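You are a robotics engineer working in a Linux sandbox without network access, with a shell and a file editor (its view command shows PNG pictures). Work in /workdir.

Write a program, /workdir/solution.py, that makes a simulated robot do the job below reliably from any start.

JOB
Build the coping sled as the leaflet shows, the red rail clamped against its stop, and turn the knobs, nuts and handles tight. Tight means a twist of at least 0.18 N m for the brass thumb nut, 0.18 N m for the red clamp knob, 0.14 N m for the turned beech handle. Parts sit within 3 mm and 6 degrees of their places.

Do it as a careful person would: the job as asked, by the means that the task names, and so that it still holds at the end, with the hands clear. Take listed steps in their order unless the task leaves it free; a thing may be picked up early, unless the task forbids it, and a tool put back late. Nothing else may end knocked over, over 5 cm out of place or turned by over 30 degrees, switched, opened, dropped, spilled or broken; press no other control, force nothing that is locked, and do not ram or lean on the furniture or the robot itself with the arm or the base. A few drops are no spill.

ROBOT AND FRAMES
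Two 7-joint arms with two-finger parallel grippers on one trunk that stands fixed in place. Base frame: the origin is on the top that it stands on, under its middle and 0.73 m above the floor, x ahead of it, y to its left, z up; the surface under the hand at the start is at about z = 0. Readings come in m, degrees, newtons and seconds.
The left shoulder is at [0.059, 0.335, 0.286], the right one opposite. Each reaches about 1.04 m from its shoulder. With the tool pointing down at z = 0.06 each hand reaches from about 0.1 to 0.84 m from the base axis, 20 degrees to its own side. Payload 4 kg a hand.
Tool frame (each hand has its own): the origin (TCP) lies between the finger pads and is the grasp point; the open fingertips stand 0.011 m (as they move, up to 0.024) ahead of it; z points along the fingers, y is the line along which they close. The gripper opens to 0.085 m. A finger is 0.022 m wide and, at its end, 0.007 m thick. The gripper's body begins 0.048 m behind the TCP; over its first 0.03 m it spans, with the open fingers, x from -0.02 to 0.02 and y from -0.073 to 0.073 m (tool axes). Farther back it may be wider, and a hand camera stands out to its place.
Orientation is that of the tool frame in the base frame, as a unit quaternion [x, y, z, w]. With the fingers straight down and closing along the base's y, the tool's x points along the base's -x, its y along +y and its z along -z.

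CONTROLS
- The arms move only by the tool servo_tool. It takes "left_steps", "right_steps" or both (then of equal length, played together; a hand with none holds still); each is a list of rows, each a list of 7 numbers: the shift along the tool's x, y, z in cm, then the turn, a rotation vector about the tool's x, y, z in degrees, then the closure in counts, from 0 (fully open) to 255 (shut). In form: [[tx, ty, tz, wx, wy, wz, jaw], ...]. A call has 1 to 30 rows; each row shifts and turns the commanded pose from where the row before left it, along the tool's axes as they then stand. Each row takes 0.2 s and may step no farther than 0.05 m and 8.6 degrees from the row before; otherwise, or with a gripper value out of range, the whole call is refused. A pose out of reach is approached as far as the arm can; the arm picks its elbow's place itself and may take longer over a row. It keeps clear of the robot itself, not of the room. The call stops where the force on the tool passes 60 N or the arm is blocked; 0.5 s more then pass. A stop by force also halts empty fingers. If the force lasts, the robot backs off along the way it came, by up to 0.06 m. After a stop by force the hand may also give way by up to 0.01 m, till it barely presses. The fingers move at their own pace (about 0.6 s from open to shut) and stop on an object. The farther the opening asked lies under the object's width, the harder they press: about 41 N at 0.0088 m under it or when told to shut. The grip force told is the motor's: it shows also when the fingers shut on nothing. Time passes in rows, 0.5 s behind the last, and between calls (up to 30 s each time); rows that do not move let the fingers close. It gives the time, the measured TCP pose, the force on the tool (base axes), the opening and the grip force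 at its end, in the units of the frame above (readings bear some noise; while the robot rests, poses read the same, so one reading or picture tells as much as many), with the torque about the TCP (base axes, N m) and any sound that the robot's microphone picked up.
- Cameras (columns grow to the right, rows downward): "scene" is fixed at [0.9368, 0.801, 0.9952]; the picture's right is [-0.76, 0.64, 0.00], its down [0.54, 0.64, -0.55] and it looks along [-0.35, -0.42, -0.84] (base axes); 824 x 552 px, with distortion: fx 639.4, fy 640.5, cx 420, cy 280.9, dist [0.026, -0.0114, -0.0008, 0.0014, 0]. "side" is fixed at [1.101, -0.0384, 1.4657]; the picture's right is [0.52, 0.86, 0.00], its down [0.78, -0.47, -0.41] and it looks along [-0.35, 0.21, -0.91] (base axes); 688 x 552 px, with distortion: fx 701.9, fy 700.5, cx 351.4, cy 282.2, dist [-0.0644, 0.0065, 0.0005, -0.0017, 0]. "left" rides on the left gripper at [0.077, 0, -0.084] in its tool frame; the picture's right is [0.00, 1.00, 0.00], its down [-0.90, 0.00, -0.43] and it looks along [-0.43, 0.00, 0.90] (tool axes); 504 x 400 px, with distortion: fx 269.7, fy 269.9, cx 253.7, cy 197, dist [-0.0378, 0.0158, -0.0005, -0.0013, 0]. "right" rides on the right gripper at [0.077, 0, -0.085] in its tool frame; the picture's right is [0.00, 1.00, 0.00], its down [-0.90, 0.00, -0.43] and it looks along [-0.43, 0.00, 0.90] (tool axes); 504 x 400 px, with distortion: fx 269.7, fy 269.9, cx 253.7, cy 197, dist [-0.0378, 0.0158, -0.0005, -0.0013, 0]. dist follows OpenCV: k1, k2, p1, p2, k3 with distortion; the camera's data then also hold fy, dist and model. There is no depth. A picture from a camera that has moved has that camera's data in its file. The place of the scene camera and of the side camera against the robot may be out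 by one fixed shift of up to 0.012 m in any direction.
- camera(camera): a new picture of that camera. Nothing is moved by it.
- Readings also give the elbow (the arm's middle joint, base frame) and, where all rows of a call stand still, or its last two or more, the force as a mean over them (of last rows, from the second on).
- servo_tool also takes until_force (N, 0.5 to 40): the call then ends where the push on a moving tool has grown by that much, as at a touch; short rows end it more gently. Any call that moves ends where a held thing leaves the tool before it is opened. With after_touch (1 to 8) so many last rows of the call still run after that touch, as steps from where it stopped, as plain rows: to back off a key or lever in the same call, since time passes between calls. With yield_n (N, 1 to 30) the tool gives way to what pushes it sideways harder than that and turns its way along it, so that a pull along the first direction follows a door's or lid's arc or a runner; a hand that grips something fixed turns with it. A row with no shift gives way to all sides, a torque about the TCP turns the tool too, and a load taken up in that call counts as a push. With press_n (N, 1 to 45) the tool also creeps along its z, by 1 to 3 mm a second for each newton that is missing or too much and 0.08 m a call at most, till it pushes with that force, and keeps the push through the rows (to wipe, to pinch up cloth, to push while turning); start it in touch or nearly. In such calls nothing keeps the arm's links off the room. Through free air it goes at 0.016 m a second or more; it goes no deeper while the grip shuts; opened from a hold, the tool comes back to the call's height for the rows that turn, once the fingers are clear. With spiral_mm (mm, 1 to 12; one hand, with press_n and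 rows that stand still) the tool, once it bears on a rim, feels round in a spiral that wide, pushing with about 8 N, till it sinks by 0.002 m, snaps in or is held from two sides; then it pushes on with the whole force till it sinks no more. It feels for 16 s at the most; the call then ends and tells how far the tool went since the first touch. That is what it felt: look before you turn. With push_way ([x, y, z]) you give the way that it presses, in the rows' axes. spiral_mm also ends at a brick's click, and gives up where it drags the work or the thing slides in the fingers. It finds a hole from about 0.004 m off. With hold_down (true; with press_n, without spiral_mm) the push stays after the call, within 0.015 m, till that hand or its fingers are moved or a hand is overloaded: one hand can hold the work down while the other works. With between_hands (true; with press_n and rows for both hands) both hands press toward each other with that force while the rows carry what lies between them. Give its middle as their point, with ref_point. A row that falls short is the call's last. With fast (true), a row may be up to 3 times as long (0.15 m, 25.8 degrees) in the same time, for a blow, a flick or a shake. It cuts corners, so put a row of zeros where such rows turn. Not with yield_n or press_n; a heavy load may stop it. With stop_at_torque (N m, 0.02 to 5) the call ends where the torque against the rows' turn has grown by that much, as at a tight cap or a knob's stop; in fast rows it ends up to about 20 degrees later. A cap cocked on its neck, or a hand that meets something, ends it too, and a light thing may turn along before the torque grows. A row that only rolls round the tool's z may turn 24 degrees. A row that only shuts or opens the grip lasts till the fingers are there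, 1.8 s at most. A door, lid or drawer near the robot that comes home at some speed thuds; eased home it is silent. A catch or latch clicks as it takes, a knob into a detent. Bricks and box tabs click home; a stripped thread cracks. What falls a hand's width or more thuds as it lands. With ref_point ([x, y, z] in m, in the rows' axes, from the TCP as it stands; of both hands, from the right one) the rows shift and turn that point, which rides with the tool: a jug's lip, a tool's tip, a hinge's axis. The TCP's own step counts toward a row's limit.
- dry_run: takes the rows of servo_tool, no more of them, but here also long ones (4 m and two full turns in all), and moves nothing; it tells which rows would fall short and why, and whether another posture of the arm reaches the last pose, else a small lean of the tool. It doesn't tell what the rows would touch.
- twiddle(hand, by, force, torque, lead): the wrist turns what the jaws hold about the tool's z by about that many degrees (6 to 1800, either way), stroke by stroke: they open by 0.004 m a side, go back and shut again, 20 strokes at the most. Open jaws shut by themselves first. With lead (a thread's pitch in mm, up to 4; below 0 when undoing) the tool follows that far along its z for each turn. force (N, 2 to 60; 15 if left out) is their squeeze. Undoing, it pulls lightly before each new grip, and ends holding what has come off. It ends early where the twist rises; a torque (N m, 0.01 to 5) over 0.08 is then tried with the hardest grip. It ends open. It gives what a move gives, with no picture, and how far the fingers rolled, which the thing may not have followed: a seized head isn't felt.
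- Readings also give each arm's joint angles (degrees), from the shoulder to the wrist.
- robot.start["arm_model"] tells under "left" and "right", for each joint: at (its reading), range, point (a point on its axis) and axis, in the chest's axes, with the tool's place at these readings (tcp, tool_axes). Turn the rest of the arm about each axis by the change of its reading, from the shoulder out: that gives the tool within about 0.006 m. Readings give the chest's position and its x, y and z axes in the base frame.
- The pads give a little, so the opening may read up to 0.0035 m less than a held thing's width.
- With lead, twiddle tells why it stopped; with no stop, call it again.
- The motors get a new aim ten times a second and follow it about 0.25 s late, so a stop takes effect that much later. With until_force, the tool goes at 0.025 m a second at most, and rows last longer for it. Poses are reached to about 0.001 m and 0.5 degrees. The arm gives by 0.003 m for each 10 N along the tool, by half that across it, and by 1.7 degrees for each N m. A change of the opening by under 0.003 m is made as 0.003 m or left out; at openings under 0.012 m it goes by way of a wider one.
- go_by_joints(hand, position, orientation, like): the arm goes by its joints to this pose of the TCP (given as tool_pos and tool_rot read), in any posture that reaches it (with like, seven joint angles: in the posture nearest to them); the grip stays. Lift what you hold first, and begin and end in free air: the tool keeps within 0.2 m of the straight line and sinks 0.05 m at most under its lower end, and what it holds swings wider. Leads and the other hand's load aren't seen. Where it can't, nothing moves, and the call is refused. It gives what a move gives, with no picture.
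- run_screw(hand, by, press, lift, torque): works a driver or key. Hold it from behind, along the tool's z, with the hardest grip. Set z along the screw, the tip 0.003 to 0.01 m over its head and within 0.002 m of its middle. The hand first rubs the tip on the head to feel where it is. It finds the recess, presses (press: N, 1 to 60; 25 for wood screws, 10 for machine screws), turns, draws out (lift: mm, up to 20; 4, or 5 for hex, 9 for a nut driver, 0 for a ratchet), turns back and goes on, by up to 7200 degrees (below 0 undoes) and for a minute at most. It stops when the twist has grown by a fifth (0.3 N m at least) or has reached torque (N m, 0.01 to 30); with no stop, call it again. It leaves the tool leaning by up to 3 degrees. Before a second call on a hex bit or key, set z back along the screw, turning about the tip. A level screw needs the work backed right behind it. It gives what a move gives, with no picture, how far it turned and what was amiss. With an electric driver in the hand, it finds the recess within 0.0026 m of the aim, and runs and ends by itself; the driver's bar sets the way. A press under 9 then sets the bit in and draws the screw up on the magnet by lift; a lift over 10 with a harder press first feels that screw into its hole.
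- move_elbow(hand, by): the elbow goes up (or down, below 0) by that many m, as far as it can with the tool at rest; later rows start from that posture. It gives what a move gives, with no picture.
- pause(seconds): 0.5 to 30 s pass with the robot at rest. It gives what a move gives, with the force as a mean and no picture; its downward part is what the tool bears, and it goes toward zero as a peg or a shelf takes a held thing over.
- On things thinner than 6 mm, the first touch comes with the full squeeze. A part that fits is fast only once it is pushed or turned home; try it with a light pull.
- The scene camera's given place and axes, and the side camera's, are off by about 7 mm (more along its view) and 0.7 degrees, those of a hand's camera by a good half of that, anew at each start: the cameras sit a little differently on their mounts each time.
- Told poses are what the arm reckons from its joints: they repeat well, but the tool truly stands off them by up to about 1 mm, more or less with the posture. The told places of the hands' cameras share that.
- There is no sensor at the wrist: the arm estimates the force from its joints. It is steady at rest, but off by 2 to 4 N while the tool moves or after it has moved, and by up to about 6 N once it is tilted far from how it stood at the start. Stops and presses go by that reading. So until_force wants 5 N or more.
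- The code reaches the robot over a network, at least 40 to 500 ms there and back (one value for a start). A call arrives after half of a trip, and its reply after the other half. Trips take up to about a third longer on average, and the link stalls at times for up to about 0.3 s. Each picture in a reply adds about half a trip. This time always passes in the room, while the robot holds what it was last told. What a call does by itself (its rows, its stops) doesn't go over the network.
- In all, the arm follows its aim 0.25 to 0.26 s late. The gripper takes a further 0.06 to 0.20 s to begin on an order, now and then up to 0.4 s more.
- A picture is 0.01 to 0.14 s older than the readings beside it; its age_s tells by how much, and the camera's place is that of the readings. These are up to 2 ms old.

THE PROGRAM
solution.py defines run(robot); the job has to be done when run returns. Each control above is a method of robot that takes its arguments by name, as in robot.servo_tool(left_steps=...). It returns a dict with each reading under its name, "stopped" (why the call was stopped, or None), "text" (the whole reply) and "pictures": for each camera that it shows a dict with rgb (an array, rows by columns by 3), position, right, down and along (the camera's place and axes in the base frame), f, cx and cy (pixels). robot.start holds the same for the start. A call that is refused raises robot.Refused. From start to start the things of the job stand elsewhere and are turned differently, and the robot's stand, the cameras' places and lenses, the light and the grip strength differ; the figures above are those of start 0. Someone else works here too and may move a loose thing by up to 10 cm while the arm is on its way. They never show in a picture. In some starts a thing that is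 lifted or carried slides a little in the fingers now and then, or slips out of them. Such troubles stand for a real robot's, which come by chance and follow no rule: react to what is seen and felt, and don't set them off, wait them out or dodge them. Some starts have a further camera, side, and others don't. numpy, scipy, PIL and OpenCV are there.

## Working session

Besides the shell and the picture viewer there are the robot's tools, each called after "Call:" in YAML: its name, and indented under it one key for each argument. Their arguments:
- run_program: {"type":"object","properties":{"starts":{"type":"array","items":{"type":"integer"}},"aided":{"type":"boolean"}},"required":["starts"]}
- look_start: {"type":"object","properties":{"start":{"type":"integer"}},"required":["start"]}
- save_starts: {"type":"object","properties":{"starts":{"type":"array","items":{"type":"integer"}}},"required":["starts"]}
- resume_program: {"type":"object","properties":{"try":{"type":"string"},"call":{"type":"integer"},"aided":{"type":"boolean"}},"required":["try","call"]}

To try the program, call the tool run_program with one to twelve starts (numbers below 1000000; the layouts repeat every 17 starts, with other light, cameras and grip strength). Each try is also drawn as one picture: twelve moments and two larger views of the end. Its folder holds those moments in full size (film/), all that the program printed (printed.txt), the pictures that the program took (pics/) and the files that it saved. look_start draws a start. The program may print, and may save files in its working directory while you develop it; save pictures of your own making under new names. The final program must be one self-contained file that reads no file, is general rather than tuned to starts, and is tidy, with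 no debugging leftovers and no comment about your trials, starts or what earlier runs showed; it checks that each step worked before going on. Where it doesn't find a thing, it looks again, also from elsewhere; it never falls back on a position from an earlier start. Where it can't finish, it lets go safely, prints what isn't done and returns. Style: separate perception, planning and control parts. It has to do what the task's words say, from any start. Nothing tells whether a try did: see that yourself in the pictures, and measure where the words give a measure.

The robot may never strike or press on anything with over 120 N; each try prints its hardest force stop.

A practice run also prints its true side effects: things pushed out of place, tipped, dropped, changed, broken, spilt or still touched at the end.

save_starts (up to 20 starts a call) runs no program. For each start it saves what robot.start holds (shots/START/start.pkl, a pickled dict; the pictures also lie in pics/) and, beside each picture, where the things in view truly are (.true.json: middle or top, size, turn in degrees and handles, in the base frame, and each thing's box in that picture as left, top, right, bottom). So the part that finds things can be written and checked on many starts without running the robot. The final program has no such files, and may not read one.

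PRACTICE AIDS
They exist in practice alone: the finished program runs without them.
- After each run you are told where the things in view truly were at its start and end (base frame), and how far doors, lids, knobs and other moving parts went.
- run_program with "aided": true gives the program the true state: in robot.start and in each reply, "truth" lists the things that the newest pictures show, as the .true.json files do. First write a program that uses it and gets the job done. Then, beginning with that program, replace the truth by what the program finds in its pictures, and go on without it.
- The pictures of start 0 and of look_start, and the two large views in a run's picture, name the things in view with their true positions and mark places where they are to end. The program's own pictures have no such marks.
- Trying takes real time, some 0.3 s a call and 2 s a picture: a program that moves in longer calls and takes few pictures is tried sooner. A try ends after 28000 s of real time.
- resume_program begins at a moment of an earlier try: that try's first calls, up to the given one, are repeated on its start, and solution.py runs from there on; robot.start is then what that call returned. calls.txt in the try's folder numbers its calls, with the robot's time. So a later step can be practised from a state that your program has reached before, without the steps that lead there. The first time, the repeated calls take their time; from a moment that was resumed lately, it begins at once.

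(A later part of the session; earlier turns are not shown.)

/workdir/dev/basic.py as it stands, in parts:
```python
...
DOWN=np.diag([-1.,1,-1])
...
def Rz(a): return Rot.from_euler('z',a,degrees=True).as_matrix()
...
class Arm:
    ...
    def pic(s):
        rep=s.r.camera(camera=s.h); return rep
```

Call:
run_program:
  starts: [0]
  aided: true

```text
start 0: the program ran to its end; ended at 60 s after 51 calls; force stops 0; side effects: none; picture: runs/003_start0/film.png
truly, at the start (base frame, m): sled base middle [0.565, 0.226, 0.037], turned 176.0 degrees; amber visor middle [0.563, -0.251, 0.023], turned -174.0 degrees; red trial rail middle [0.491, -0.182, 0.02], turned 96.0 degrees; pine backer block middle [0.64, -0.154, 0.02], turned -88.0 degrees; clamp bar middle [0.514, 0.393, 0.015], turned 16.0 degrees; walnut fence block middle [0.656, -0.012, 0.014], turned 167.0 degrees; yellow locking peg middle [0.451, -0.077, 0.032], turned -86.0 degrees; black collar middle [0.687, 0.384, 0.014], turned 89.0 degrees; visor pillar middle [0.424, 0.548, 0.029], turned -170.0 degrees; nylon washer middle [0.688, 0.444, 0.02], turned 89.0 degrees; walnut fence block middle [0.541, -0.088, 0.015], turned 96.0 degrees; yellow locking peg middle [0.55, -0.041, 0.031], turned 175.0 degrees; black collar middle [0.426, 0.392, 0.014], turned 80.0 degrees; visor pillar middle [0.707, 0.629, 0.008], turned 1.0 degrees; nylon washer middle [0.628, 0.445, 0.02], turned 89.0 degrees; brass thumb nut middle [0.627, 0.482, 0.017], turned -5.0 degrees
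truly, at the end (base frame, m): sled base middle [0.565, 0.226, 0.037], turned 176.0 degrees; amber visor middle [0.563, -0.251, 0.023], turned -174.0 degrees; red trial rail middle [0.491, -0.182, 0.02], turned 96.0 degrees; pine backer block middle [0.64, -0.154, 0.02], turned -88.0 degrees; clamp bar middle [0.514, 0.393, 0.015], turned 16.0 degrees; walnut fence block middle [0.656, -0.012, 0.014], turned 167.0 degrees; yellow locking peg middle [0.451, -0.077, 0.032], turned -86.0 degrees; black collar middle [0.687, 0.384, 0.014], turned 89.0 degrees; visor pillar middle [0.424, 0.548, 0.029], turned -170.0 degrees; nylon washer middle [0.688, 0.444, 0.02], turned 89.0 degrees; walnut fence block middle [0.541, -0.088, 0.015], turned 96.0 degrees; yellow locking peg middle [0.55, -0.041, 0.031], turned 175.0 degrees; black collar middle [0.426, 0.392, 0.014], turned 80.0 degrees; visor pillar middle [0.707, 0.629, 0.008], turned 1.0 degrees; nylon washer middle [0.628, 0.445, 0.02], turned 89.0 degrees; brass thumb nut middle [0.627, 0.482, 0.017], turned -5.0 degrees
ase', 'amber visor', 'red trial rail', 'pine backer block', 'clamp bar', 'walnut fence block', 'yellow locking peg', 'black collar', 'visor pillar', 'nylon washer', 'walnut fence block', 'yellow locking peg', 'black collar', 'visor pillar', 'nylon washer', 'brass thumb nut'] ['stopped', 'text', 'taken', 'truth']
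    {'name': 'walnut fence block', 'centre': [0.656, -0.012, 0.014], 'size': [0.04, 0.076, 0.012], 'yaw': 167.0, 'tilt': 10, 'foot_top_z': [0.0, 0.027]}
    {'name': 'walnut fence block', 'centre': [0.541, -0.088, 0.015], 'size': [0.04, 0.076, 0.012], 'yaw': 96.0, 'tilt': 0, 'foot_top_z': [0.009, 0.021]}
    {'name': 'brass thumb nut', 'centre': [0.627, 0.482, 0.017], 'size': [0.027, 0.027, 0.016], 'yaw': -5.0, 'tilt': 0, 'foot_top_z': [0.009, 0.025]}
(0.47, 0.24, 0.14) (array([-0.3, -0.4,  0.6]), array([0.15, 0.  , 0.11])) ['sled base', 'amber visor', 'red trial rail', 'pine backer block', 'clamp bar', 'walnut fence block', 'yellow locking peg', 'black collar', 'visor pillar', 'nylon washer', 'walnut fence block', 'yellow locking peg', 'black collar', 'visor pillar', 'nylon washer', 'brass thumb nut'] ['stopped', 'text', 'taken', 'truth']
    {'name': 'walnut fence block', 'centre': [0.656, -0.012, 0.014], 'size': [0.04, 0.076, 0.012], 'yaw': 167.0, 'tilt': 10, 'foot_top_z': [0.0, 0.027]}
    {'name': 'walnut fence block', 'centre': [0.541, -0.088, 0.015], 'size': [0.04, 0.076, 0.012], 'yaw': 96.0, 'tilt': 0, 'foot_top_z': [0.009, 0.021]}
    {'name': 'brass thumb nut', 'centre': [0.627, 0.482, 0.017], 'size': [0.027, 0.027, 0.016], 'yaw': -5.0, 'tilt': 0, 'foot_top_z': [0.009, 0.025]}
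(0.55, 0.24, 0.3) (array([-49.6,   0.5, -99.3]), array([ 0.15, -0.1 ,  0.11])) ['sled base', 'amber visor', 'red trial rail', 'pine backer block', 'clamp bar', 'walnut fence block', 'yellow locking peg', 'black collar', 'visor pillar', 'nylon washer', 'walnut fence block', 'yellow locking peg', 'black collar', 'visor pillar', 'nylon washer', 'brass thumb nut'] ['stopped', 'text', 'taken', 'truth']
    {'name': 'walnut fence block', 'centre': [0.656, -0.012, 0.014], 'size': [0.04, 0.076, 0.012], 'yaw': 167.0, 'tilt': 10, 'foot_top_z': [0.0, 0.027]}
    {'name': 'walnut fence block', 'centre': [0.541, -0.088, 0.015], 'size': [0.04, 0.076, 0.012], 'yaw': 96.0, 'tilt': 0, 'foot_top_z': [0.009, 0.021]}
    {'name': 'brass thumb nut', 'centre': [0.627, 0.482, 0.017], 'size': [0.027, 0.027, 0.016], 'yaw': -5.0, 'tilt': 0, 'foot_top_z': [0.009, 0.025]}
t 101.88396096229553
```

```bash
cd /workdir; cat runs/003_start0/printed.txt | cut -c1-420; ls runs/003_start0/pics | grep png | tr '\n' ' '
```

```text
R (array([-0.5, -0.5,  0.5]), array([ 0.11,  0.  , -0.11]))
go (array([-1. ,  0.6,  0.6]), array([ 0.  ,  0.  , -0.11]))
zero (array([-0.1,  0. ,  0.7]), array([ 0.11,  0.  , -0.11]))
zero (array([-0.2,  0.1,  0.5]), array([ 0.11,  0.  , -0.11]))
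zero (array([-0.2,  0.1,  0.6]), array([ 0.11,  0.  , -0.11]))
go (array([ 0.7,  0.4, -0.9]), array([0.05, 0.47, 0.12]))
zero (array([0.7, 0.3, 0. ]), array([-0.32,  0.12,  0.12]))
zero (array([0.7, 0.3, 0.1]), array([-0.22,  0.08,  0.12]))
zero (array([0.7, 0.3, 0. ]), array([-0.32,  0.12,  0.12]))
corr (array([-0.2, -0.1,  0. ]), array([ 0.14, -0.29,  0.12]))
corr (array([ 0. ,  0. , -0.4]), array([0.01, 0.36, 0.12]))
corr (array([ 0.2,  0.3, -0.4]), array([0.08, 0.22, 0.12]))
0.3mm (array([ 0.2,  0.3, -0.5]), array([0.08, 0.22, 0.12]))
0.3mm (array([-0.5,  0.7,  0.4]), array([0.08, 0.22, 0.12]))
0.3mm (array([-0.5,  0.6,  0.4]), array([0.08, 0.22, 0.12]))
0.3mm (array([-0.5,  0.6,  0.4]), array([0.08, 0.22, 0.12]))
0.3mm (array([-1.1,  1.3,  0.3]), array([0.08, 0.22, 0.01]))
hold3 (array([ 1. ,  0. , -1.4]), array([-0.23, -0.34, -0.23]))
zero (array([ 1.1,  0. , -1.5]), array([-0.23, -0.34, -0.23]))
slow (array([-0.7, -0.3, -0.4]), array([ 0.15,  0.07, -0.13]))
zero (array([-0.7,  0. , -0.1]), array([ 0.15,  0.07, -0.13]))
t 40.16617512702942
(0.42, 0.45, 0.19) (array([-0.5, -0.7, -0.1]), array([ 0.  , -0.23,  0.  ])) ['sled base', 'amber visor', 'red trial rail', 'pine backer block', 'clamp bar', 'walnut fence block', 'yellow locking peg', 'black collar', 'visor pillar', 'nylon washer', 'walnut fence block', 'yellow locking peg', 'black collar', 'visor pillar', 'nylon washer', 'brass thumb nut'] ['stopped', 'text', 'taken', 'truth']
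    {'name': 'walnut fence block', 'centre': [0.656, -0.012, 0.014], 'size': [0.04, 0.076, 0.012], 'yaw': 167.0, 'tilt': 10, 'foot_top_z': [0.0, 0.027]}
    {'name': 'walnut fence block', 'centre': [0.541, -0.088, 0.015], 'size': [0.04, 0.076, 0.012], 'yaw': 96.0, 'tilt': 0, 'foot_top_z': [0.009, 0.021]}
    {'name': 'brass thumb nut', 'centre': [0.627, 0.482, 0.017], 'size': [0.027, 0.027, 0.016], 'yaw': -5.0, 'tilt': 0, 'foot_top_z': [0.009, 0.025]}
(0.42, 0.62, 0.19) (array([-0.6,  0.9, -0.6]), array([-0.11,  0.  ,  0.11])) ['sled base', 'amber visor', 'red trial rail', 'pine backer block', 'clamp bar', 'walnut fence block', 'yellow locking peg', 'black collar', 'visor pillar', 'nylon washer', 'walnut fence block', 'yellow locking peg', 'black collar', 'visor pillar', 'nylon washer', 'brass thumb nut'] ['stopped', 'text', 'taken', 'truth']
    {'name': 'walnut fence block', 'centre': [0.656, -0.012, 0.014], 'size': [0.04, 0.076, 0.012], 'yaw': 167.0, 'tilt': 10, 'foot_top_z': [0.0, 0.027]}
    {'name': 'walnut fence block', 'centre': [0.541, -0.088, 0.015], 'size': [0.04, 0.076, 0.012], 'yaw': 96.0, 'tilt': 0, 'foot_top_z': [0.009, 0.021]}
    {'name': 'brass thumb nut', 'centre': [0.627, 0.482, 0.017], 'size': [0.027, 0.027, 0.016], 'yaw': -5.0, 'tilt': 0, 'foot_top_z': [0.009, 0.025]}
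(0.56, 0.58, 0.17) (array([-0.3, -1.1, -1. ]), array([0.  , 0.34, 0.11])) ['sled base', 'amber visor', 'red trial rail', 'pine backer block', 'clamp bar', 'walnut fence block', 'yellow locking peg', 'black collar', 'visor pillar', 'nylon washer', 'walnut fence block', 'yellow locking peg', 'black collar', 'visor pillar', 'nylon washer', 'brass thumb nut'] ['stopped', 'text', 'taken', 'truth']
    {'name': 'walnut fence block', 'centre': [0.656, -0.012, 0.014], 'size': [0.04, 0.076, 0.012], 'yaw': 167.0, 'tilt': 10, 'foot_top_z': [0.0, 0.027]}
    {'name': 'walnut fence block', 'centre': [0.541, -0.088, 0.015], 'size': [0.04, 0.076, 0.012], 'yaw': 96.0, 'tilt': 0, 'foot_top_z': [0.009, 0.021]}
    {'name': 'brass thumb nut', 'centre': [0.627, 0.482, 0.017], 'size': [0.027, 0.027, 0.016], 'yaw': -5.0, 'tilt': 0, 'foot_top_z': [0.009, 0.025]}
(0.58, 0.43, 0.17) (array([0.4, 0. , 0.4]), array([ 0.11,  0.11, -0.23])) ['sled base', 'amber visor', 'red trial rail', 'pine backer block', 'clamp bar', 'walnut fence block', 'yellow locking peg', 'black collar', 'visor pillar', 'nylon washer', 'walnut fence block', 'yellow locking peg', 'black collar', 'visor pillar', 'nylon washer', 'brass thumb nut'] ['stopped', 'text', 'taken', 'truth']
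    {'name': 'walnut fence block', 'centre': [0.656, -0.012, 0.014], 'size': [0.04, 0.076, 0.012], 'yaw': 167.0, 'tilt': 10, 'foot_top_z': [0.0, 0.027]}
    {'name': 'walnut fence block', 'centre': [0.541, -0.088, 0.015], 'size': [0.04, 0.076, 0.012], 'yaw': 96.0, 'tilt': 0, 'foot_top_z': [0.009, 0.021]}
    {'name': 'brass thumb nut', 'centre': [0.627, 0.482, 0.017], 'size': [0.027, 0.027, 0.016], 'yaw': -5.0, 'tilt': 0, 'foot_top_z': [0.009, 0.025]}
(0.5, 0.22, 0.2) (array([ 0. ,  0.1, -0.3]), array([ 0.11, -0.23,  0.  ])) ['sled base', 'amber visor', 'red trial rail', 'pine backer block', 'clamp bar', 'walnut fence block', 'yellow locking peg', 'black collar', 'visor pillar', 'nylon washer', 'walnut fence block', 'yellow locking peg', 'black collar', 'visor pillar', 'nylon washer', 'brass thumb nut'] ['stopped', 'text', 'taken', 'truth']
    {'name': 'walnut fence block', 'centre': [0.656, -0.012, 0.014], 'size': [0.04, 0.076, 0.012], 'yaw': 167.0, 'tilt': 10, 'foot_top_z': [0.0, 0.027]}
    {'name': 'walnut fence block', 'centre': [0.541, -0.088, 0.015], 'size': [0.04, 0.076, 0.012], 'yaw': 96.0, 'tilt': 0, 'foot_top_z': [0.009, 0.021]}
    {'name': 'brass thumb nut', 'centre': [0.627, 0.482, 0.017], 'size': [0.027, 0.027, 0.016], 'yaw': -5.0, 'tilt': 0, 'foot_top_z': [0.009, 0.025]}
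(0.42, -0.09, 0.17) (array([ 0. ,  0.2, -0.9]), array([0., 0., 0.])) ['sled base', 'amber visor', 'red trial rail', 'pine backer block', 'clamp bar', 'walnut fence block', 'yellow locking peg', 'black collar', 'visor pillar', 'nylon washer', 'walnut fence block', 'yellow locking peg', 'black collar', 'visor pillar', 'nylon washer', 'brass thumb nut'] ['stopped', 'text', 'taken', 'truth']
    {'name': 'walnut fence block', 'centre': [0.656, -0.012, 0.014], 'size': [0.04, 0.076, 0.012], 'yaw': 167.0, 'tilt': 10, 'foot_top_z': [0.0, 0.027]}
    {'name': 'walnut fence block', 'centre': [0.541, -0.088, 0.015], 'size': [0.04, 0.076, 0.012], 'yaw': 96.0, 'tilt': 0, 'foot_top_z': [0.009, 0.021]}
    {'name': 'brass thumb nut', 'centre': [0.627, 0.482, 0.017], 'size': [0.027, 0.027, 0.016], 'yaw': -5.0, 'tilt': 0, 'foot_top_z': [0.009, 0.025]}
(0.55, -0.08, 0.17) (array([0.3, 0.3, 0.1]), array([0., 0., 0.])) ['sled base', 'amber visor', 'red trial rail', 'pine backer block', 'clamp bar', 'walnut fence block', 'yellow locking peg', 'black collar', 'visor pillar', 'nylon washer', 'walnut fence block', 'yellow locking peg', 'black collar', 'visor pillar', 'nylon washer', 'brass thumb nut'] ['stopped', 'text', 'taken', 'truth']
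    {'name': 'walnut fence block', 'centre': [0.656, -0.012, 0.014], 'size': [0.04, 0.076, 0.012], 'yaw': 167.0, 'tilt': 10, 'foot_top_z': [0.0, 0.027]}
    {'name': 'walnut fence block', 'centre': [0.541, -0.088, 0.015], 'size': [0.04, 0.076, 0.012], 'yaw': 96.0, 'tilt': 0, 'foot_top_z': [0.009, 0.021]}
    {'name': 'brass thumb nut', 'centre': [0.627, 0.482, 0.017], 'size': [0.027, 0.027, 0.016], 'yaw': -5.0, 'tilt': 0, 'foot_top_z': [0.009, 0.025]}
(0.5, -0.22, 0.2) (array([-0.1,  0. ,  0.8]), array([ 0.11, -0.11,  0.  ])) ['sled base', 'amber visor', 'red trial rail', 'pine backer block', 'clamp bar', 'walnut fence block', 'yellow locking peg', 'black collar', 'visor pillar', 'nylon washer', 'walnut fence block', 'yellow locking peg', 'black collar', 'visor pillar', 'nylon washer', 'brass thumb nut'] ['stopped', 'text', 'taken', 'truth']
    {'name': 'walnut fence block', 'centre': [0.656, -0.012, 0.014], 'size': [0.04, 0.076, 0.012], 'yaw': 167.0, 'tilt': 10, 'foot_top_z': [0.0, 0.027]}
    {'name': 'walnut fence block', 'centre': [0.541, -0.088, 0.015], 'size': [0.04, 0.076, 0.012], 'yaw': 96.0, 'tilt': 0, 'foot_top_z': [0.009, 0.021]}
    {'name': 'brass thumb nut', 'centre': [0.627, 0.482, 0.017], 'size': [0.027, 0.027, 0.016], 'yaw': -5.0, 'tilt': 0, 'foot_top_z': [0.009, 0.025]}
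(0.56, 0.22, 0.3) (array([0.7, 0.6, 0.8]), array([ 0.  , -0.16, -0.  ])) ['sled base', 'amber visor', 'red trial rail', 'pine backer block', 'clamp bar', 'walnut fence block', 'yellow locking peg', 'black collar', 'visor pillar', 'nylon washer', 'walnut fence block', 'yellow locking peg', 'black collar', 'visor pillar', 'nylon washer', 'brass thumb nut'] ['stopped', 'text', 'taken', 'truth']
    {'name': 'walnut fence block', 'centre': [0.656, -0.012, 0.014], 'size': [0.04, 0.076, 0.012], 'yaw': 167.0, 'tilt': 10, 'foot_top_z': [0.0, 0.027]}
    {'name': 'walnut fence block', 'centre': [0.541, -0.088, 0.015], 'size': [0.04, 0.076, 0.012], 'yaw': 96.0, 'tilt': 0, 'foot_top_z': [0.009, 0.021]}
    {'name': 'brass thumb nut', 'centre': [0.627, 0.482, 0.017], 'size': [0.027, 0.027, 0.016], 'yaw': -5.0, 'tilt': 0, 'foot_top_z': [0.009, 0.025]}
(0.56, 0.32, 0.2) (array([-1.1, -0.6, -0.7]), array([-0.16,  0.16,  0.16])) ['sled base', 'amber visor', 'red trial rail', 'pine backer block', 'clamp bar', 'walnut fence block', 'yellow locking peg', 'black collar', 'visor pillar', 'nylon washer', 'walnut fence block', 'yellow locking peg', 'black collar', 'visor pillar', 'nylon washer', 'brass thumb nut'] ['stopped', 'text', 'taken', 'truth']
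    {'name': 'walnut fence block', 'centre': [0.656, -0.012, 0.014], 'size': [0.04, 0.076, 0.012], 'yaw': 167.0, 'tilt': 10, 'foot_top_z': [0.0, 0.027]}
    {'name': 'walnut fence block', 'centre': [0.541, -0.088, 0.015], 'size': [0.04, 0.076, 0.012], 'yaw': 96.0, 'tilt': 0, 'foot_top_z': [0.009, 0.021]}
    {'name': 'brass thumb nut', 'centre': [0.627, 0.482, 0.017], 'size': [0.027, 0.027, 0.016], 'yaw': -5.0, 'tilt': 0, 'foot_top_z': [0.009, 0.025]}
(0.62, 0.32, 0.25) (array([0.5, 0.8, 0.3]), array([ 0.  , -0.11, -0.08])) ['sled base', 'amber visor', 'red trial rail', 'pine backer block', 'clamp bar', 'walnut fence block', 'yellow locking peg', 'black collar', 'visor pillar', 'nylon washer', 'walnut fence block', 'yellow locking peg', 'black collar', 'visor pillar', 'nylon washer', 'brass thumb nut'] ['stopped', 'text', 'taken', 'truth']
    {'name': 'walnut fence block', 'centre': [0.656, -0.012, 0.014], 'size': [0.04, 0.076, 0.012], 'yaw': 167.0, 'tilt': 10, 'foot_top_z': [0.0, 0.027]}
    {'name': 'walnut fence block', 'centre': [0.541, -0.088, 0.015], 'size': [0.04, 0.076, 0.012], 'yaw': 96.0, 'tilt': 0, 'foot_top_z': [0.009, 0.021]}
    {'name': 'brass thumb nut', 'centre': [0.627, 0.482, 0.017], 'size': [0.027, 0.027, 0.016], 'yaw': -5.0, 'tilt': 0, 'foot_top_z': [0.009, 0.025]}
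(0.62, 0.32, 0.25) (array([ 12.9,  -0.5, -41.3]), array([ -0.11, -22.66,  -0.24])) ['sled base', 'amber visor', 'red trial rail', 'pine backer block', 'clamp bar', 'walnut fence block', 'yellow locking peg', 'black collar', 'visor pillar', 'nylon washer', 'walnut fence block', 'yellow locking peg', 'black collar', 'visor pillar', 'nylon washer', 'brass thumb nut'] ['stopped', 'text', 'taken', 'truth']
    {'name': 'walnut fence block', 'centre': [0.656, -0.012, 0.014], 'size': [0.04, 0.076, 0.012], 'yaw': 167.0, 'tilt': 10, 'foot_top_z': [0.0, 0.027]}
    {'name': 'walnut fence block', 'centre': [0.541, -0.088, 0.015], 'size': [0.04, 0.076, 0.012], 'yaw': 96.0, 'tilt': 0, 'foot_top_z': [0.009, 0.021]}
    {'name': 'brass thumb nut', 'centre': [0.627, 0.482, 0.017], 'size': [0.027, 0.027, 0.016], 'yaw': -5.0, 'tilt': 0, 'foot_top_z': [0.009, 0.025]}
(0.47, 0.34, 0.14) (array([-0.5, -0.3,  0.4]), array([0.15, 0.16, 0.11])) ['sled base', 'amber visor', 'red trial rail', 'pine backer block', 'clamp bar', 'walnut fence block', 'yellow locking peg', 'black collar', 'visor pillar', 'nylon washer', 'walnut fence block', 'yellow locking peg', 'black collar', 'visor pillar', 'nylon washer', 'brass thumb nut'] ['stopped', 'text', 'taken', 'truth']
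    {'name': 'walnut fence block', 'centre': [0.656, -0.012, 0.014], 'size': [0.04, 0.076, 0.012], 'yaw': 167.0, 'tilt': 10, 'foot_top_z': [0.0, 0.027]}
    {'name': 'walnut fence block', 'centre': [0.541, -0.088, 0.015], 'size': [0.04, 0.076, 0.012], 'yaw': 96.0, 'tilt': 0, 'foot_top_z': [0.009, 0.021]}
    {'name': 'brass thumb nut', 'centre': [0.627, 0.482, 0.017], 'size': [0.027, 0.027, 0.016], 'yaw': -5.0, 'tilt': 0, 'foot_top_z': [0.009, 0.025]}
(0.47, 0.24, 0.14) (array([-0.3, -0.4,  0.6]), array([0.15, 0.  , 0.11])) ['sled base', 'amber visor', 'red trial rail', 'pine backer block', 'clamp bar', 'walnut fence block', 'yellow locking peg', 'black collar', 'visor pillar', 'nylon washer', 'walnut fence block', 'yellow locking peg', 'black collar', 'visor pillar', 'nylon washer', 'brass thumb nut'] ['stopped', 'text', 'taken', 'truth']
    {'name': 'walnut fence block', 'centre': [0.656, -0.012, 0.014], 'size': [0.04, 0.076, 0.012], 'yaw': 167.0, 'tilt': 10, 'foot_top_z': [0.0, 0.027]}
    {'name': 'walnut fence block', 'centre': [0.541, -0.088, 0.015], 'size': [0.04, 0.076, 0.012], 'yaw': 96.0, 'tilt': 0, 'foot_top_z': [0.009, 0.021]}
    {'name': 'brass thumb nut', 'centre': [0.627, 0.482, 0.017], 'size': [0.027, 0.027, 0.016], 'yaw': -5.0, 'tilt': 0, 'foot_top_z': [0.009, 0.025]}
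(0.55, 0.24, 0.3) (array([-49.6,   0.5, -99.3]), array([ 0.15, -0.1 ,  0.11])) ['sled base', 'amber visor', 'red trial rail', 'pine backer block', 'clamp bar', 'walnut fence block', 'yellow locking peg', 'black collar', 'visor pillar', 'nylon washer', 'walnut fence block', 'yellow locking peg', 'black collar', 'visor pillar', 'nylon washer', 'brass thumb nut'] ['stopped', 'text', 'taken', 'truth']
    {'name': 'walnut fence block', 'centre': [0.656, -0.012, 0.014], 'size': [0.04, 0.076, 0.012], 'yaw': 167.0, 'tilt': 10, 'foot_top_z': [0.0, 0.027]}
    {'name': 'walnut fence block', 'centre': [0.541, -0.088, 0.015], 'size': [0.04, 0.076, 0.012], 'yaw': 96.0, 'tilt': 0, 'foot_top_z': [0.009, 0.021]}
    {'name': 'brass thumb nut', 'centre': [0.627, 0.482, 0.017], 'size': [0.027, 0.027, 0.016], 'yaw': -5.0, 'tilt': 0, 'foot_top_z': [0.009, 0.025]}
t 101.88396096229553
000_left.png 000_right.png 000_scene.png 000_side.png 027_left.png 029_left.png 032_left.png 034_left.png 036_left.png 039_right.png 041_right.png 043_right.png 046_left.png 048_left.png 051_left.png 053_left.png 055_left.png 058_left.png 060_left.png 
```

```bash
cd /workdir; cat > dev/mont.py <<'E'
import sys, cv2, numpy as np
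def mont(files,out,cols=2,scale=1.5,gain=1.0,crop=None):
    ims=[]
    for f in files:
        im=cv2.imread(f) if isinstance(f,str) else f
        if crop: im=im[crop[1]:crop[3],crop[0]:crop[2]]
        im=cv2.resize(im,None,fx=scale,fy=scale,interpolation=cv2.INTER_CUBIC if scale>1 else cv2.INTER_AREA)
        if gain!=1: im=np.clip(im*gain,0,255).astype(np.uint8)
        if isinstance(f,str): cv2.putText(im,f.split('/')[-1][:-4],(4,14),0,0.5,(0,255,255),1)
        ims.append(im)
    h=max(i.shape[0] for i in ims); w=max(i.shape[1] for i in ims)
    ims=[cv2.copyMakeBorder(i,0,h-i.shape[0],0,w-i.shape[1],0) for i in ims]
    while len(ims)%cols: ims.append(np.zeros_like(ims[0]))
    cv2.imwrite(out,np.vstack([np.hstack(ims[k:k+cols]) for k in range(0,len(ims),cols)]))
if __name__=='__main__':
    mont(sys.argv[4:],sys.argv[1],int(sys.argv[2]),float(sys.argv[3]))
E
cd runs/003_start0/pics; python3 /workdir/dev/mont.py /tmp/a.png 2 1.6 027_left.png 032_left.png 034_left.png 036_left.png; python3 /workdir/dev/mont.py /tmp/b.png 2 1.6 039_right.png 043_right.png 048_left.png 055_left.png
```

```text
(no output)
```

View /tmp/a.png

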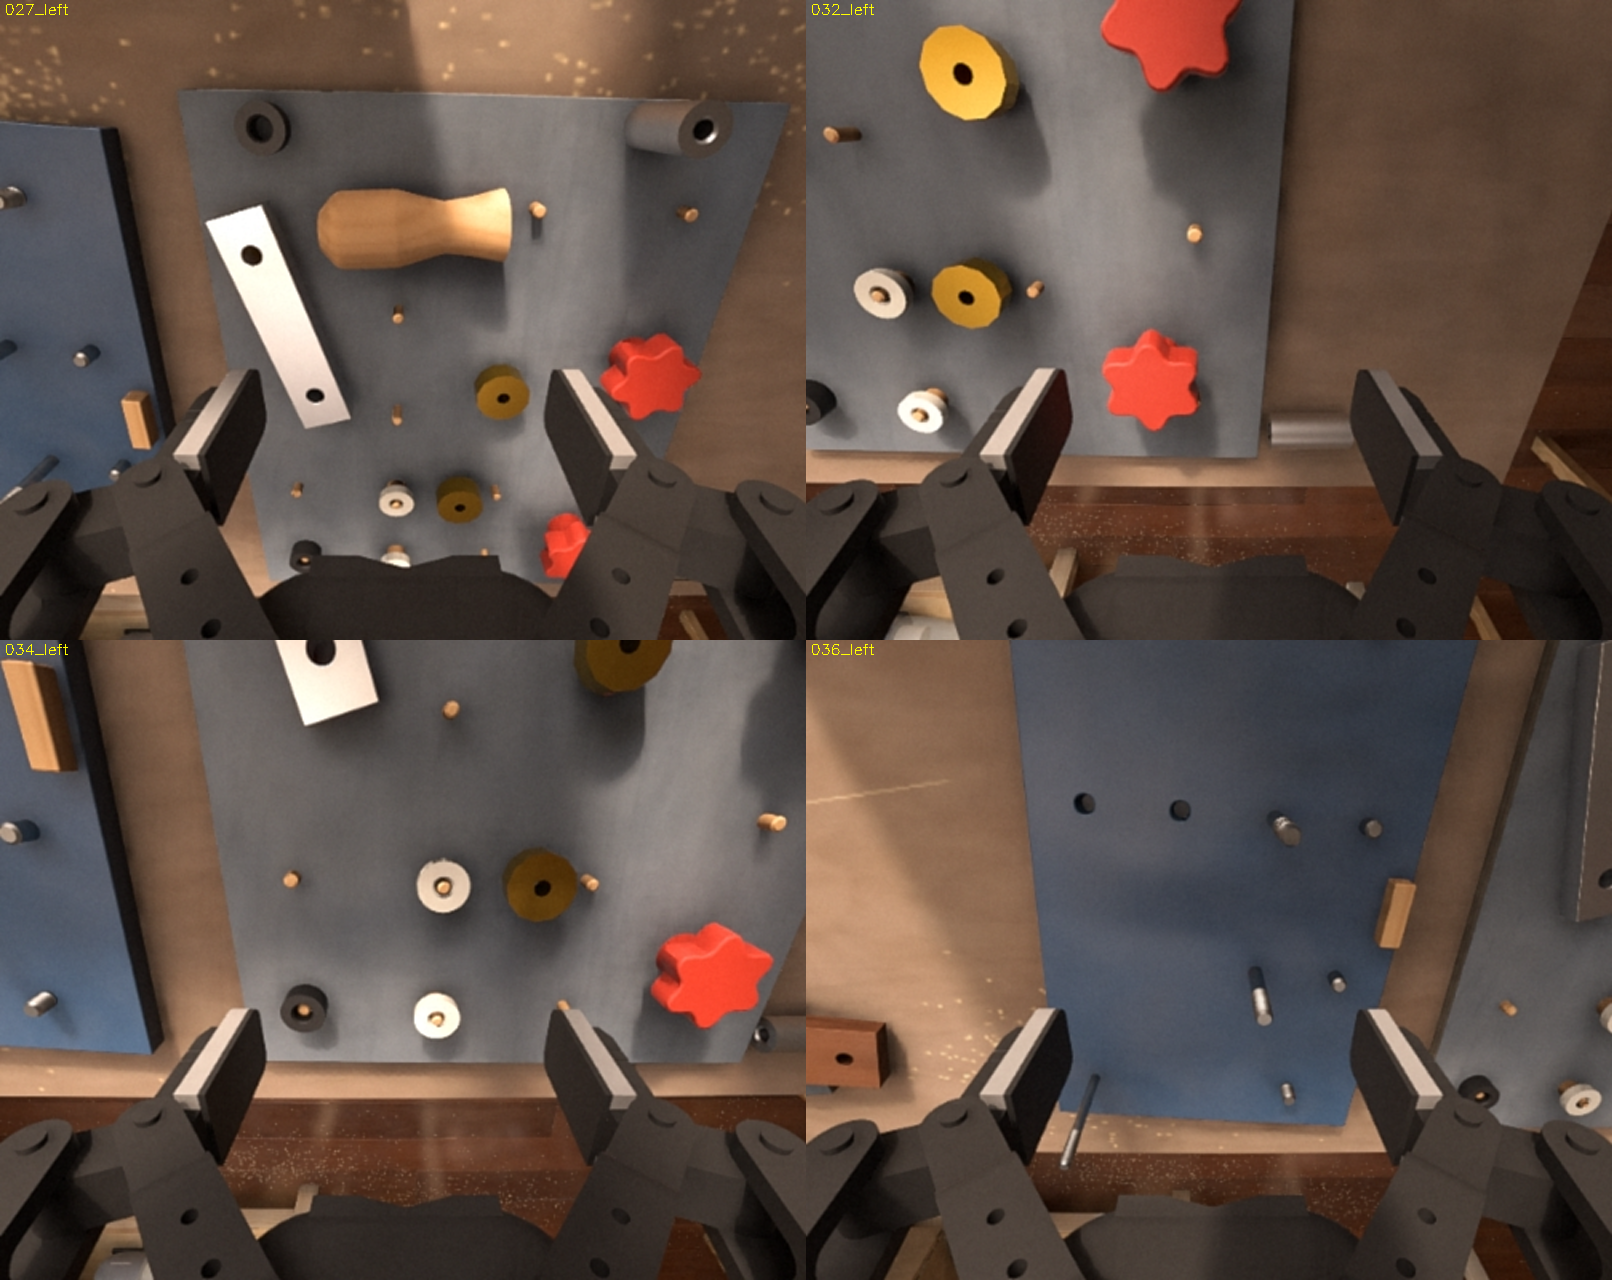

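View /tmp/b.png

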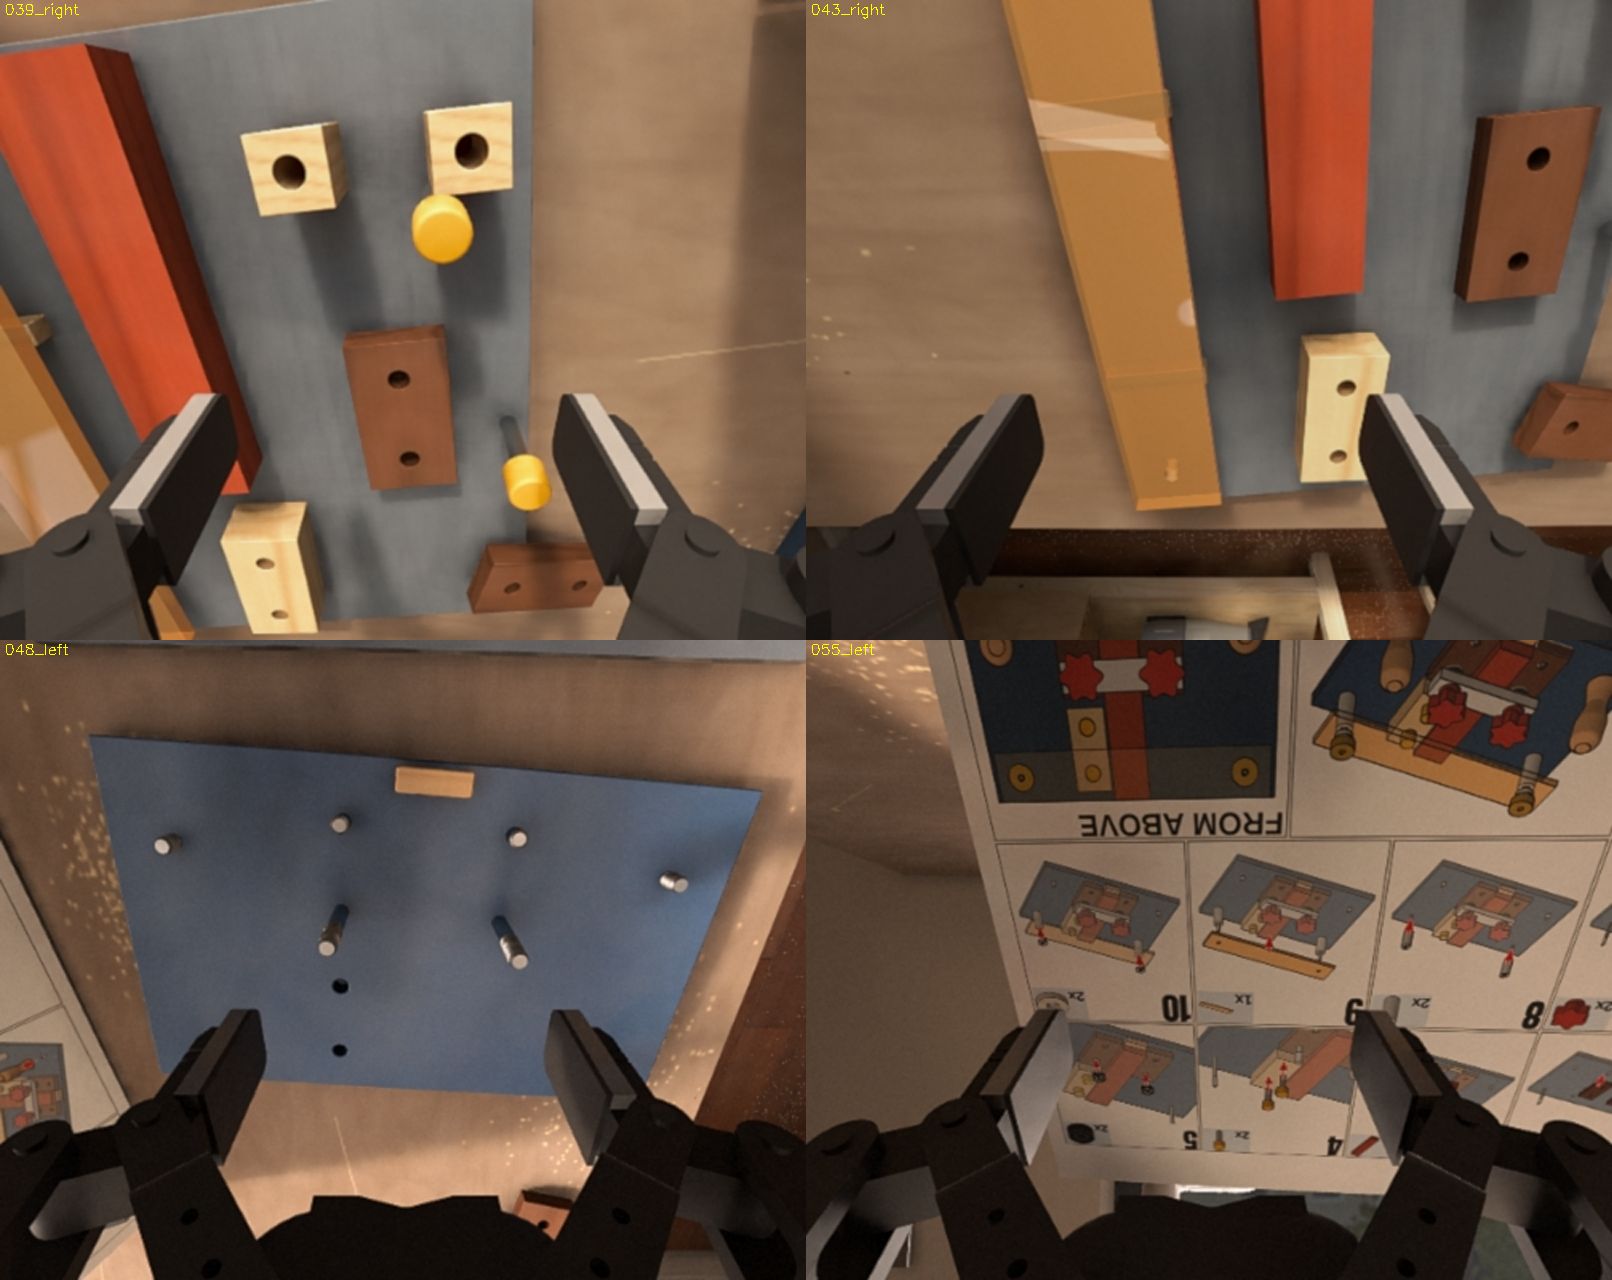

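```bash
cd /workdir
python3 - <<'E'
import pickle,numpy as np
for s in range(17):
    d=pickle.load(open(f'/workdir/shots/{s}/start.pkl','rb'))
    p=d['pictures']['left'];q=d['pictures']['right']
    print(s,d['left_tool_pos'],d['left_tool_rot'],d['left_joint angles'][6],d['right_tool_pos'],d['right_joint angles'][6],d['chest position'],p['f'],q['f'],p['rgb'].shape[:2],len(d['pictures']))
print(d['arm_model']['left']['point'][:2], p['dist'],q['dist'])
E
```

```text
0 [0.365, 0.5297, 0.3481] [0.001, 1.0, 0.001, 0.0] -142.2 [0.3722, 0.0534, 0.2677] 129.2 [-0.0001, -0.0001, 0.2858] 269.7 269.7 (400, 504) 4
1 [0.4208, 0.5102, 0.3396] [0.001, 1.0, 0.0, 0.0] -142.4 [0.4992, -0.3356, 0.2445] 151.7 [0.0002, 0.0, 0.2857] 269.7 269.7 (400, 504) 4
2 [0.4023, 0.4477, 0.2981] [0.002, 1.0, 0.001, -0.001] -155.6 [0.4995, -0.3354, 0.2445] -157.0 [-0.0, 0.0001, 0.2859] 269.7 269.7 (400, 504) 4
3 [0.4633, 0.5926, 0.278] [0.0, 1.0, 0.0, 0.0] -137.4 [0.3731, 0.0463, 0.308] 130.1 [-0.0001, -0.0002, 0.2859] 269.7 269.7 (400, 504) 4
4 [0.4621, 0.5213, 0.2613] [0.0, 1.0, 0.0, 0.0] -138.8 [0.3727, 0.0499, 0.2569] 129.6 [-0.0, 0.0, 0.2858] 269.7 269.7 (400, 504) 4
5 [0.3732, 0.5031, 0.317] [0.0, 1.0, 0.0, -0.002] -145.3 [0.3738, 0.0411, 0.2621] 130.3 [-0.0, 0.0, 0.2858] 269.7 269.7 (400, 504) 4
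6 [0.4174, 0.6004, 0.3023] [0.0, 1.0, 0.001, 0.0] -137.0 [0.3763, 0.0046, 0.2599] 133.2 [0.0001, -0.0002, 0.2859] 269.7 269.7 (400, 504) 4
7 [0.3552, 0.5163, 0.3502] [0.0, 1.0, 0.0, 0.0] -144.3 [0.4995, -0.335, 0.2444] 158.4 [-0.0001, -0.0002, 0.2859] 269.7 269.7 (400, 504) 4
8 [0.4449, 0.5865, 0.2724] [0.0, 1.0, 0.0, 0.0] -137.7 [0.3718, 0.0592, 0.2301] 128.3 [-0.0002, -0.0, 0.2857] 269.7 269.7 (400, 504) 4
9 [0.4246, 0.4978, 0.2969] [0.0, 1.0, 0.0, 0.0] -145.8 [0.3756, 0.0204, 0.3131] 132.3 [0.0001, 0.0002, 0.286] 269.7 269.7 (400, 504) 4
10 [0.3966, 0.4856, 0.3405] [0.001, 1.0, 0.0, 0.001] -145.4 [0.3721, 0.0544, 0.2316] 128.5 [-0.0002, 0.0, 0.2858] 269.7 269.7 (400, 504) 4
11 [0.4577, 0.5252, 0.2867] [-0.001, 1.0, -0.001, 0.0] -141.6 [0.3758, 0.0194, 0.3163] 132.0 [-0.0, 0.0001, 0.2857] 269.7 269.7 (400, 504) 4
12 [0.4706, 0.5863, 0.2738] [0.0, 1.0, 0.0, -0.001] -138.9 [0.3702, 0.0633, 0.2964] 129.4 [0.0, -0.0001, 0.2857] 269.7 269.7 (400, 504) 4
13 [0.4066, 0.4772, 0.2978] [0.0, 1.0, 0.0, 0.0] -143.5 [0.371, 0.0632, 0.269] 128.8 [-0.0001, 0.0001, 0.2856] 269.7 269.7 (400, 504) 4
14 [0.4194, 0.4655, 0.3271] [-0.001, 1.0, 0.0, -0.002] -152.4 [0.3756, 0.0205, 0.2773] 132.1 [0.0, 0.0, 0.2858] 269.7 269.7 (400, 504) 4
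15 [0.3757, 0.5103, 0.3449] [0.0, 1.0, 0.0, 0.0] -146.1 [0.3763, 0.0033, 0.2573] 133.5 [-0.0001, -0.0001, 0.2858] 269.7 269.7 (400, 504) 4
16 [0.4501, 0.6164, 0.2656] [0.0, 1.0, 0.0, 0.0] -137.4 [0.3746, 0.0304, 0.2781] 131.5 [-0.0002, -0.0001, 0.2858] 269.7 269.7 (400, 504) 4
[[0.06, 0.33, -0.1283], [0.0576, 0.3348, 0.0]] [-0.0378  0.0158 -0.0005 -0.0013  0.    ] [-0.0378  0.0158 -0.0005 -0.0013  0.    ]
```

```bash
mkdir -p /workdir/src; cd /workdir; cat >> dev/basic.py <<'E'

SH={'left':np.array([0.06,0.33,0.2858]),'right':np.array([0.06,-0.33,0.2858])}
L1,L2,LW=0.4208,0.3143,0.3095
def unit(v): return v/np.linalg.norm(v)
def posture(hand,p,R):
    S=SH[hand]; z=R[:,2]; W=p-LW*z; v=W-S; d=np.linalg.norm(v); u=v/d
    n=unit(np.cross([0,0,1.],u)); up=np.cross(u,n)
    c=np.clip((L1**2+d*d-L2**2)/(2*L1*d),-1,1)
    E=S+L1*(c*u+np.sqrt(1-c*c)*up); f=unit(W-E)
    a6=unit(np.cross(f,z)); j6=np.degrees(np.arccos(f@z))
    j5=np.degrees(np.arctan2(np.cross(n,a6)@f,n@a6))
    y=-R[:,1]; j7=np.degrees(np.arctan2(np.cross(a6,y)@z,a6@y))
    return dict(d=d,E=E,j5=j5,j6=j6,j7=j7)
def travel(A,p,R,hold=0,step=0.045):
    p=np.array(p,float); h=A.h
    j0=posture(h,A.p,A.R)['j7']; real=A.rep[h+'_joint angles'][6]*(1 if h=='left' else -1)
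    j0+=360*np.round((real-j0)/360); j1=posture(h,p,R)['j7']
    z0,z1=A.R[:,2],R[:,2]; ax=np.cross(z0,z1); ang=np.arctan2(np.linalg.norm(ax),z0@z1); ax=ax/(np.linalg.norm(ax)+1e-12)
    Rs=Rot.from_rotvec(ax*ang).as_matrix()@A.R
    roll=np.degrees(Rot.from_matrix(Rs.T@R).as_rotvec()[2])
    js=posture(h,p,Rs)['j7']; js+=360*np.round((j0-js)/360)
    roll+=360*np.round((j1-js-roll)/360)
    n=int(max(1,np.ceil(np.linalg.norm(p-A.p)/step),np.ceil(np.hypot(np.degrees(ang),roll)/8.3)))
    rows=[];pc,Rc=A.p,A.R
    for i in range(1,n+1):
        t=i/n; pn=A.p+(p-A.p)*t; Rn=Rot.from_rotvec(ax*ang*t).as_matrix()@A.R@Rz(roll*t)
        rows.append(list(Rc.T@(pn-pc)*100)+list(np.degrees(Rot.from_matrix(Rc.T@Rn).as_rotvec()))+[A.jaw]); pc,Rc=pn,Rn
    rows+=[[0]*6+[A.jaw]]*hold
    for i in range(0,len(rows),30): rep=A.rows(rows[i:i+30])
    A.cp,A.cR=p,R
    return rep
E
cat > solution.py <<'E'
import sys; sys.path.insert(0,'/workdir/dev')
from basic import *
def run(robot):
    t0=time.time()
    L=Arm(robot,'left'); R=Arm(robot,'right'); out=[]
    for A in (L,R): out.append((A.h,robot.start['pictures'][A.h],{k:v for k,v in robot.start.items() if k.startswith(A.h)}))
    def shot(A,x,y,z,yaw):
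        travel(A,[x,y,z],Rz(yaw)@DOWN); rep=A.pic()
        out.append((A.h,rep['pictures'][A.h],{k:v for k,v in A.rep.items() if k.startswith(A.h)}))
        out[-1][2]['post']=posture(A.h,A.p,A.R)
    if R.p[1]>-0.2: travel(R,[0.45,-0.05,R.p[2]],R.R)
    shot(R,0.47,-0.03,0.21,-90); shot(R,0.62,-0.03,0.21,-90); shot(R,0.60,-0.10,0.21,180);shot(R,0.46,-0.12,0.21,180)
    shot(R,0.47,-0.2,0.21,90);shot(R,0.62,-0.2,0.21,90)
    travel(R,[0.45,-0.36,0.25],Rz(180)@DOWN)
    shot(L,0.47,0.62,0.21,-90); shot(L,0.64,0.62,0.21,-90); shot(L,0.66,0.52,0.21,180); shot(L,0.48,0.52,0.21,180)
    shot(L,0.47,0.44,0.21,90); shot(L,0.64,0.44,0.21,90)
    shot(L,0.55,0.15,0.21,90); shot(L,0.60,0.19,0.21,180); shot(L,0.55,0.25,0.21,-90)
    pickle.dump(out,open('survey.pkl','wb'))
    print('t',round(time.time()-t0), round(t0%10000))
E
```

```text
(no output)
```

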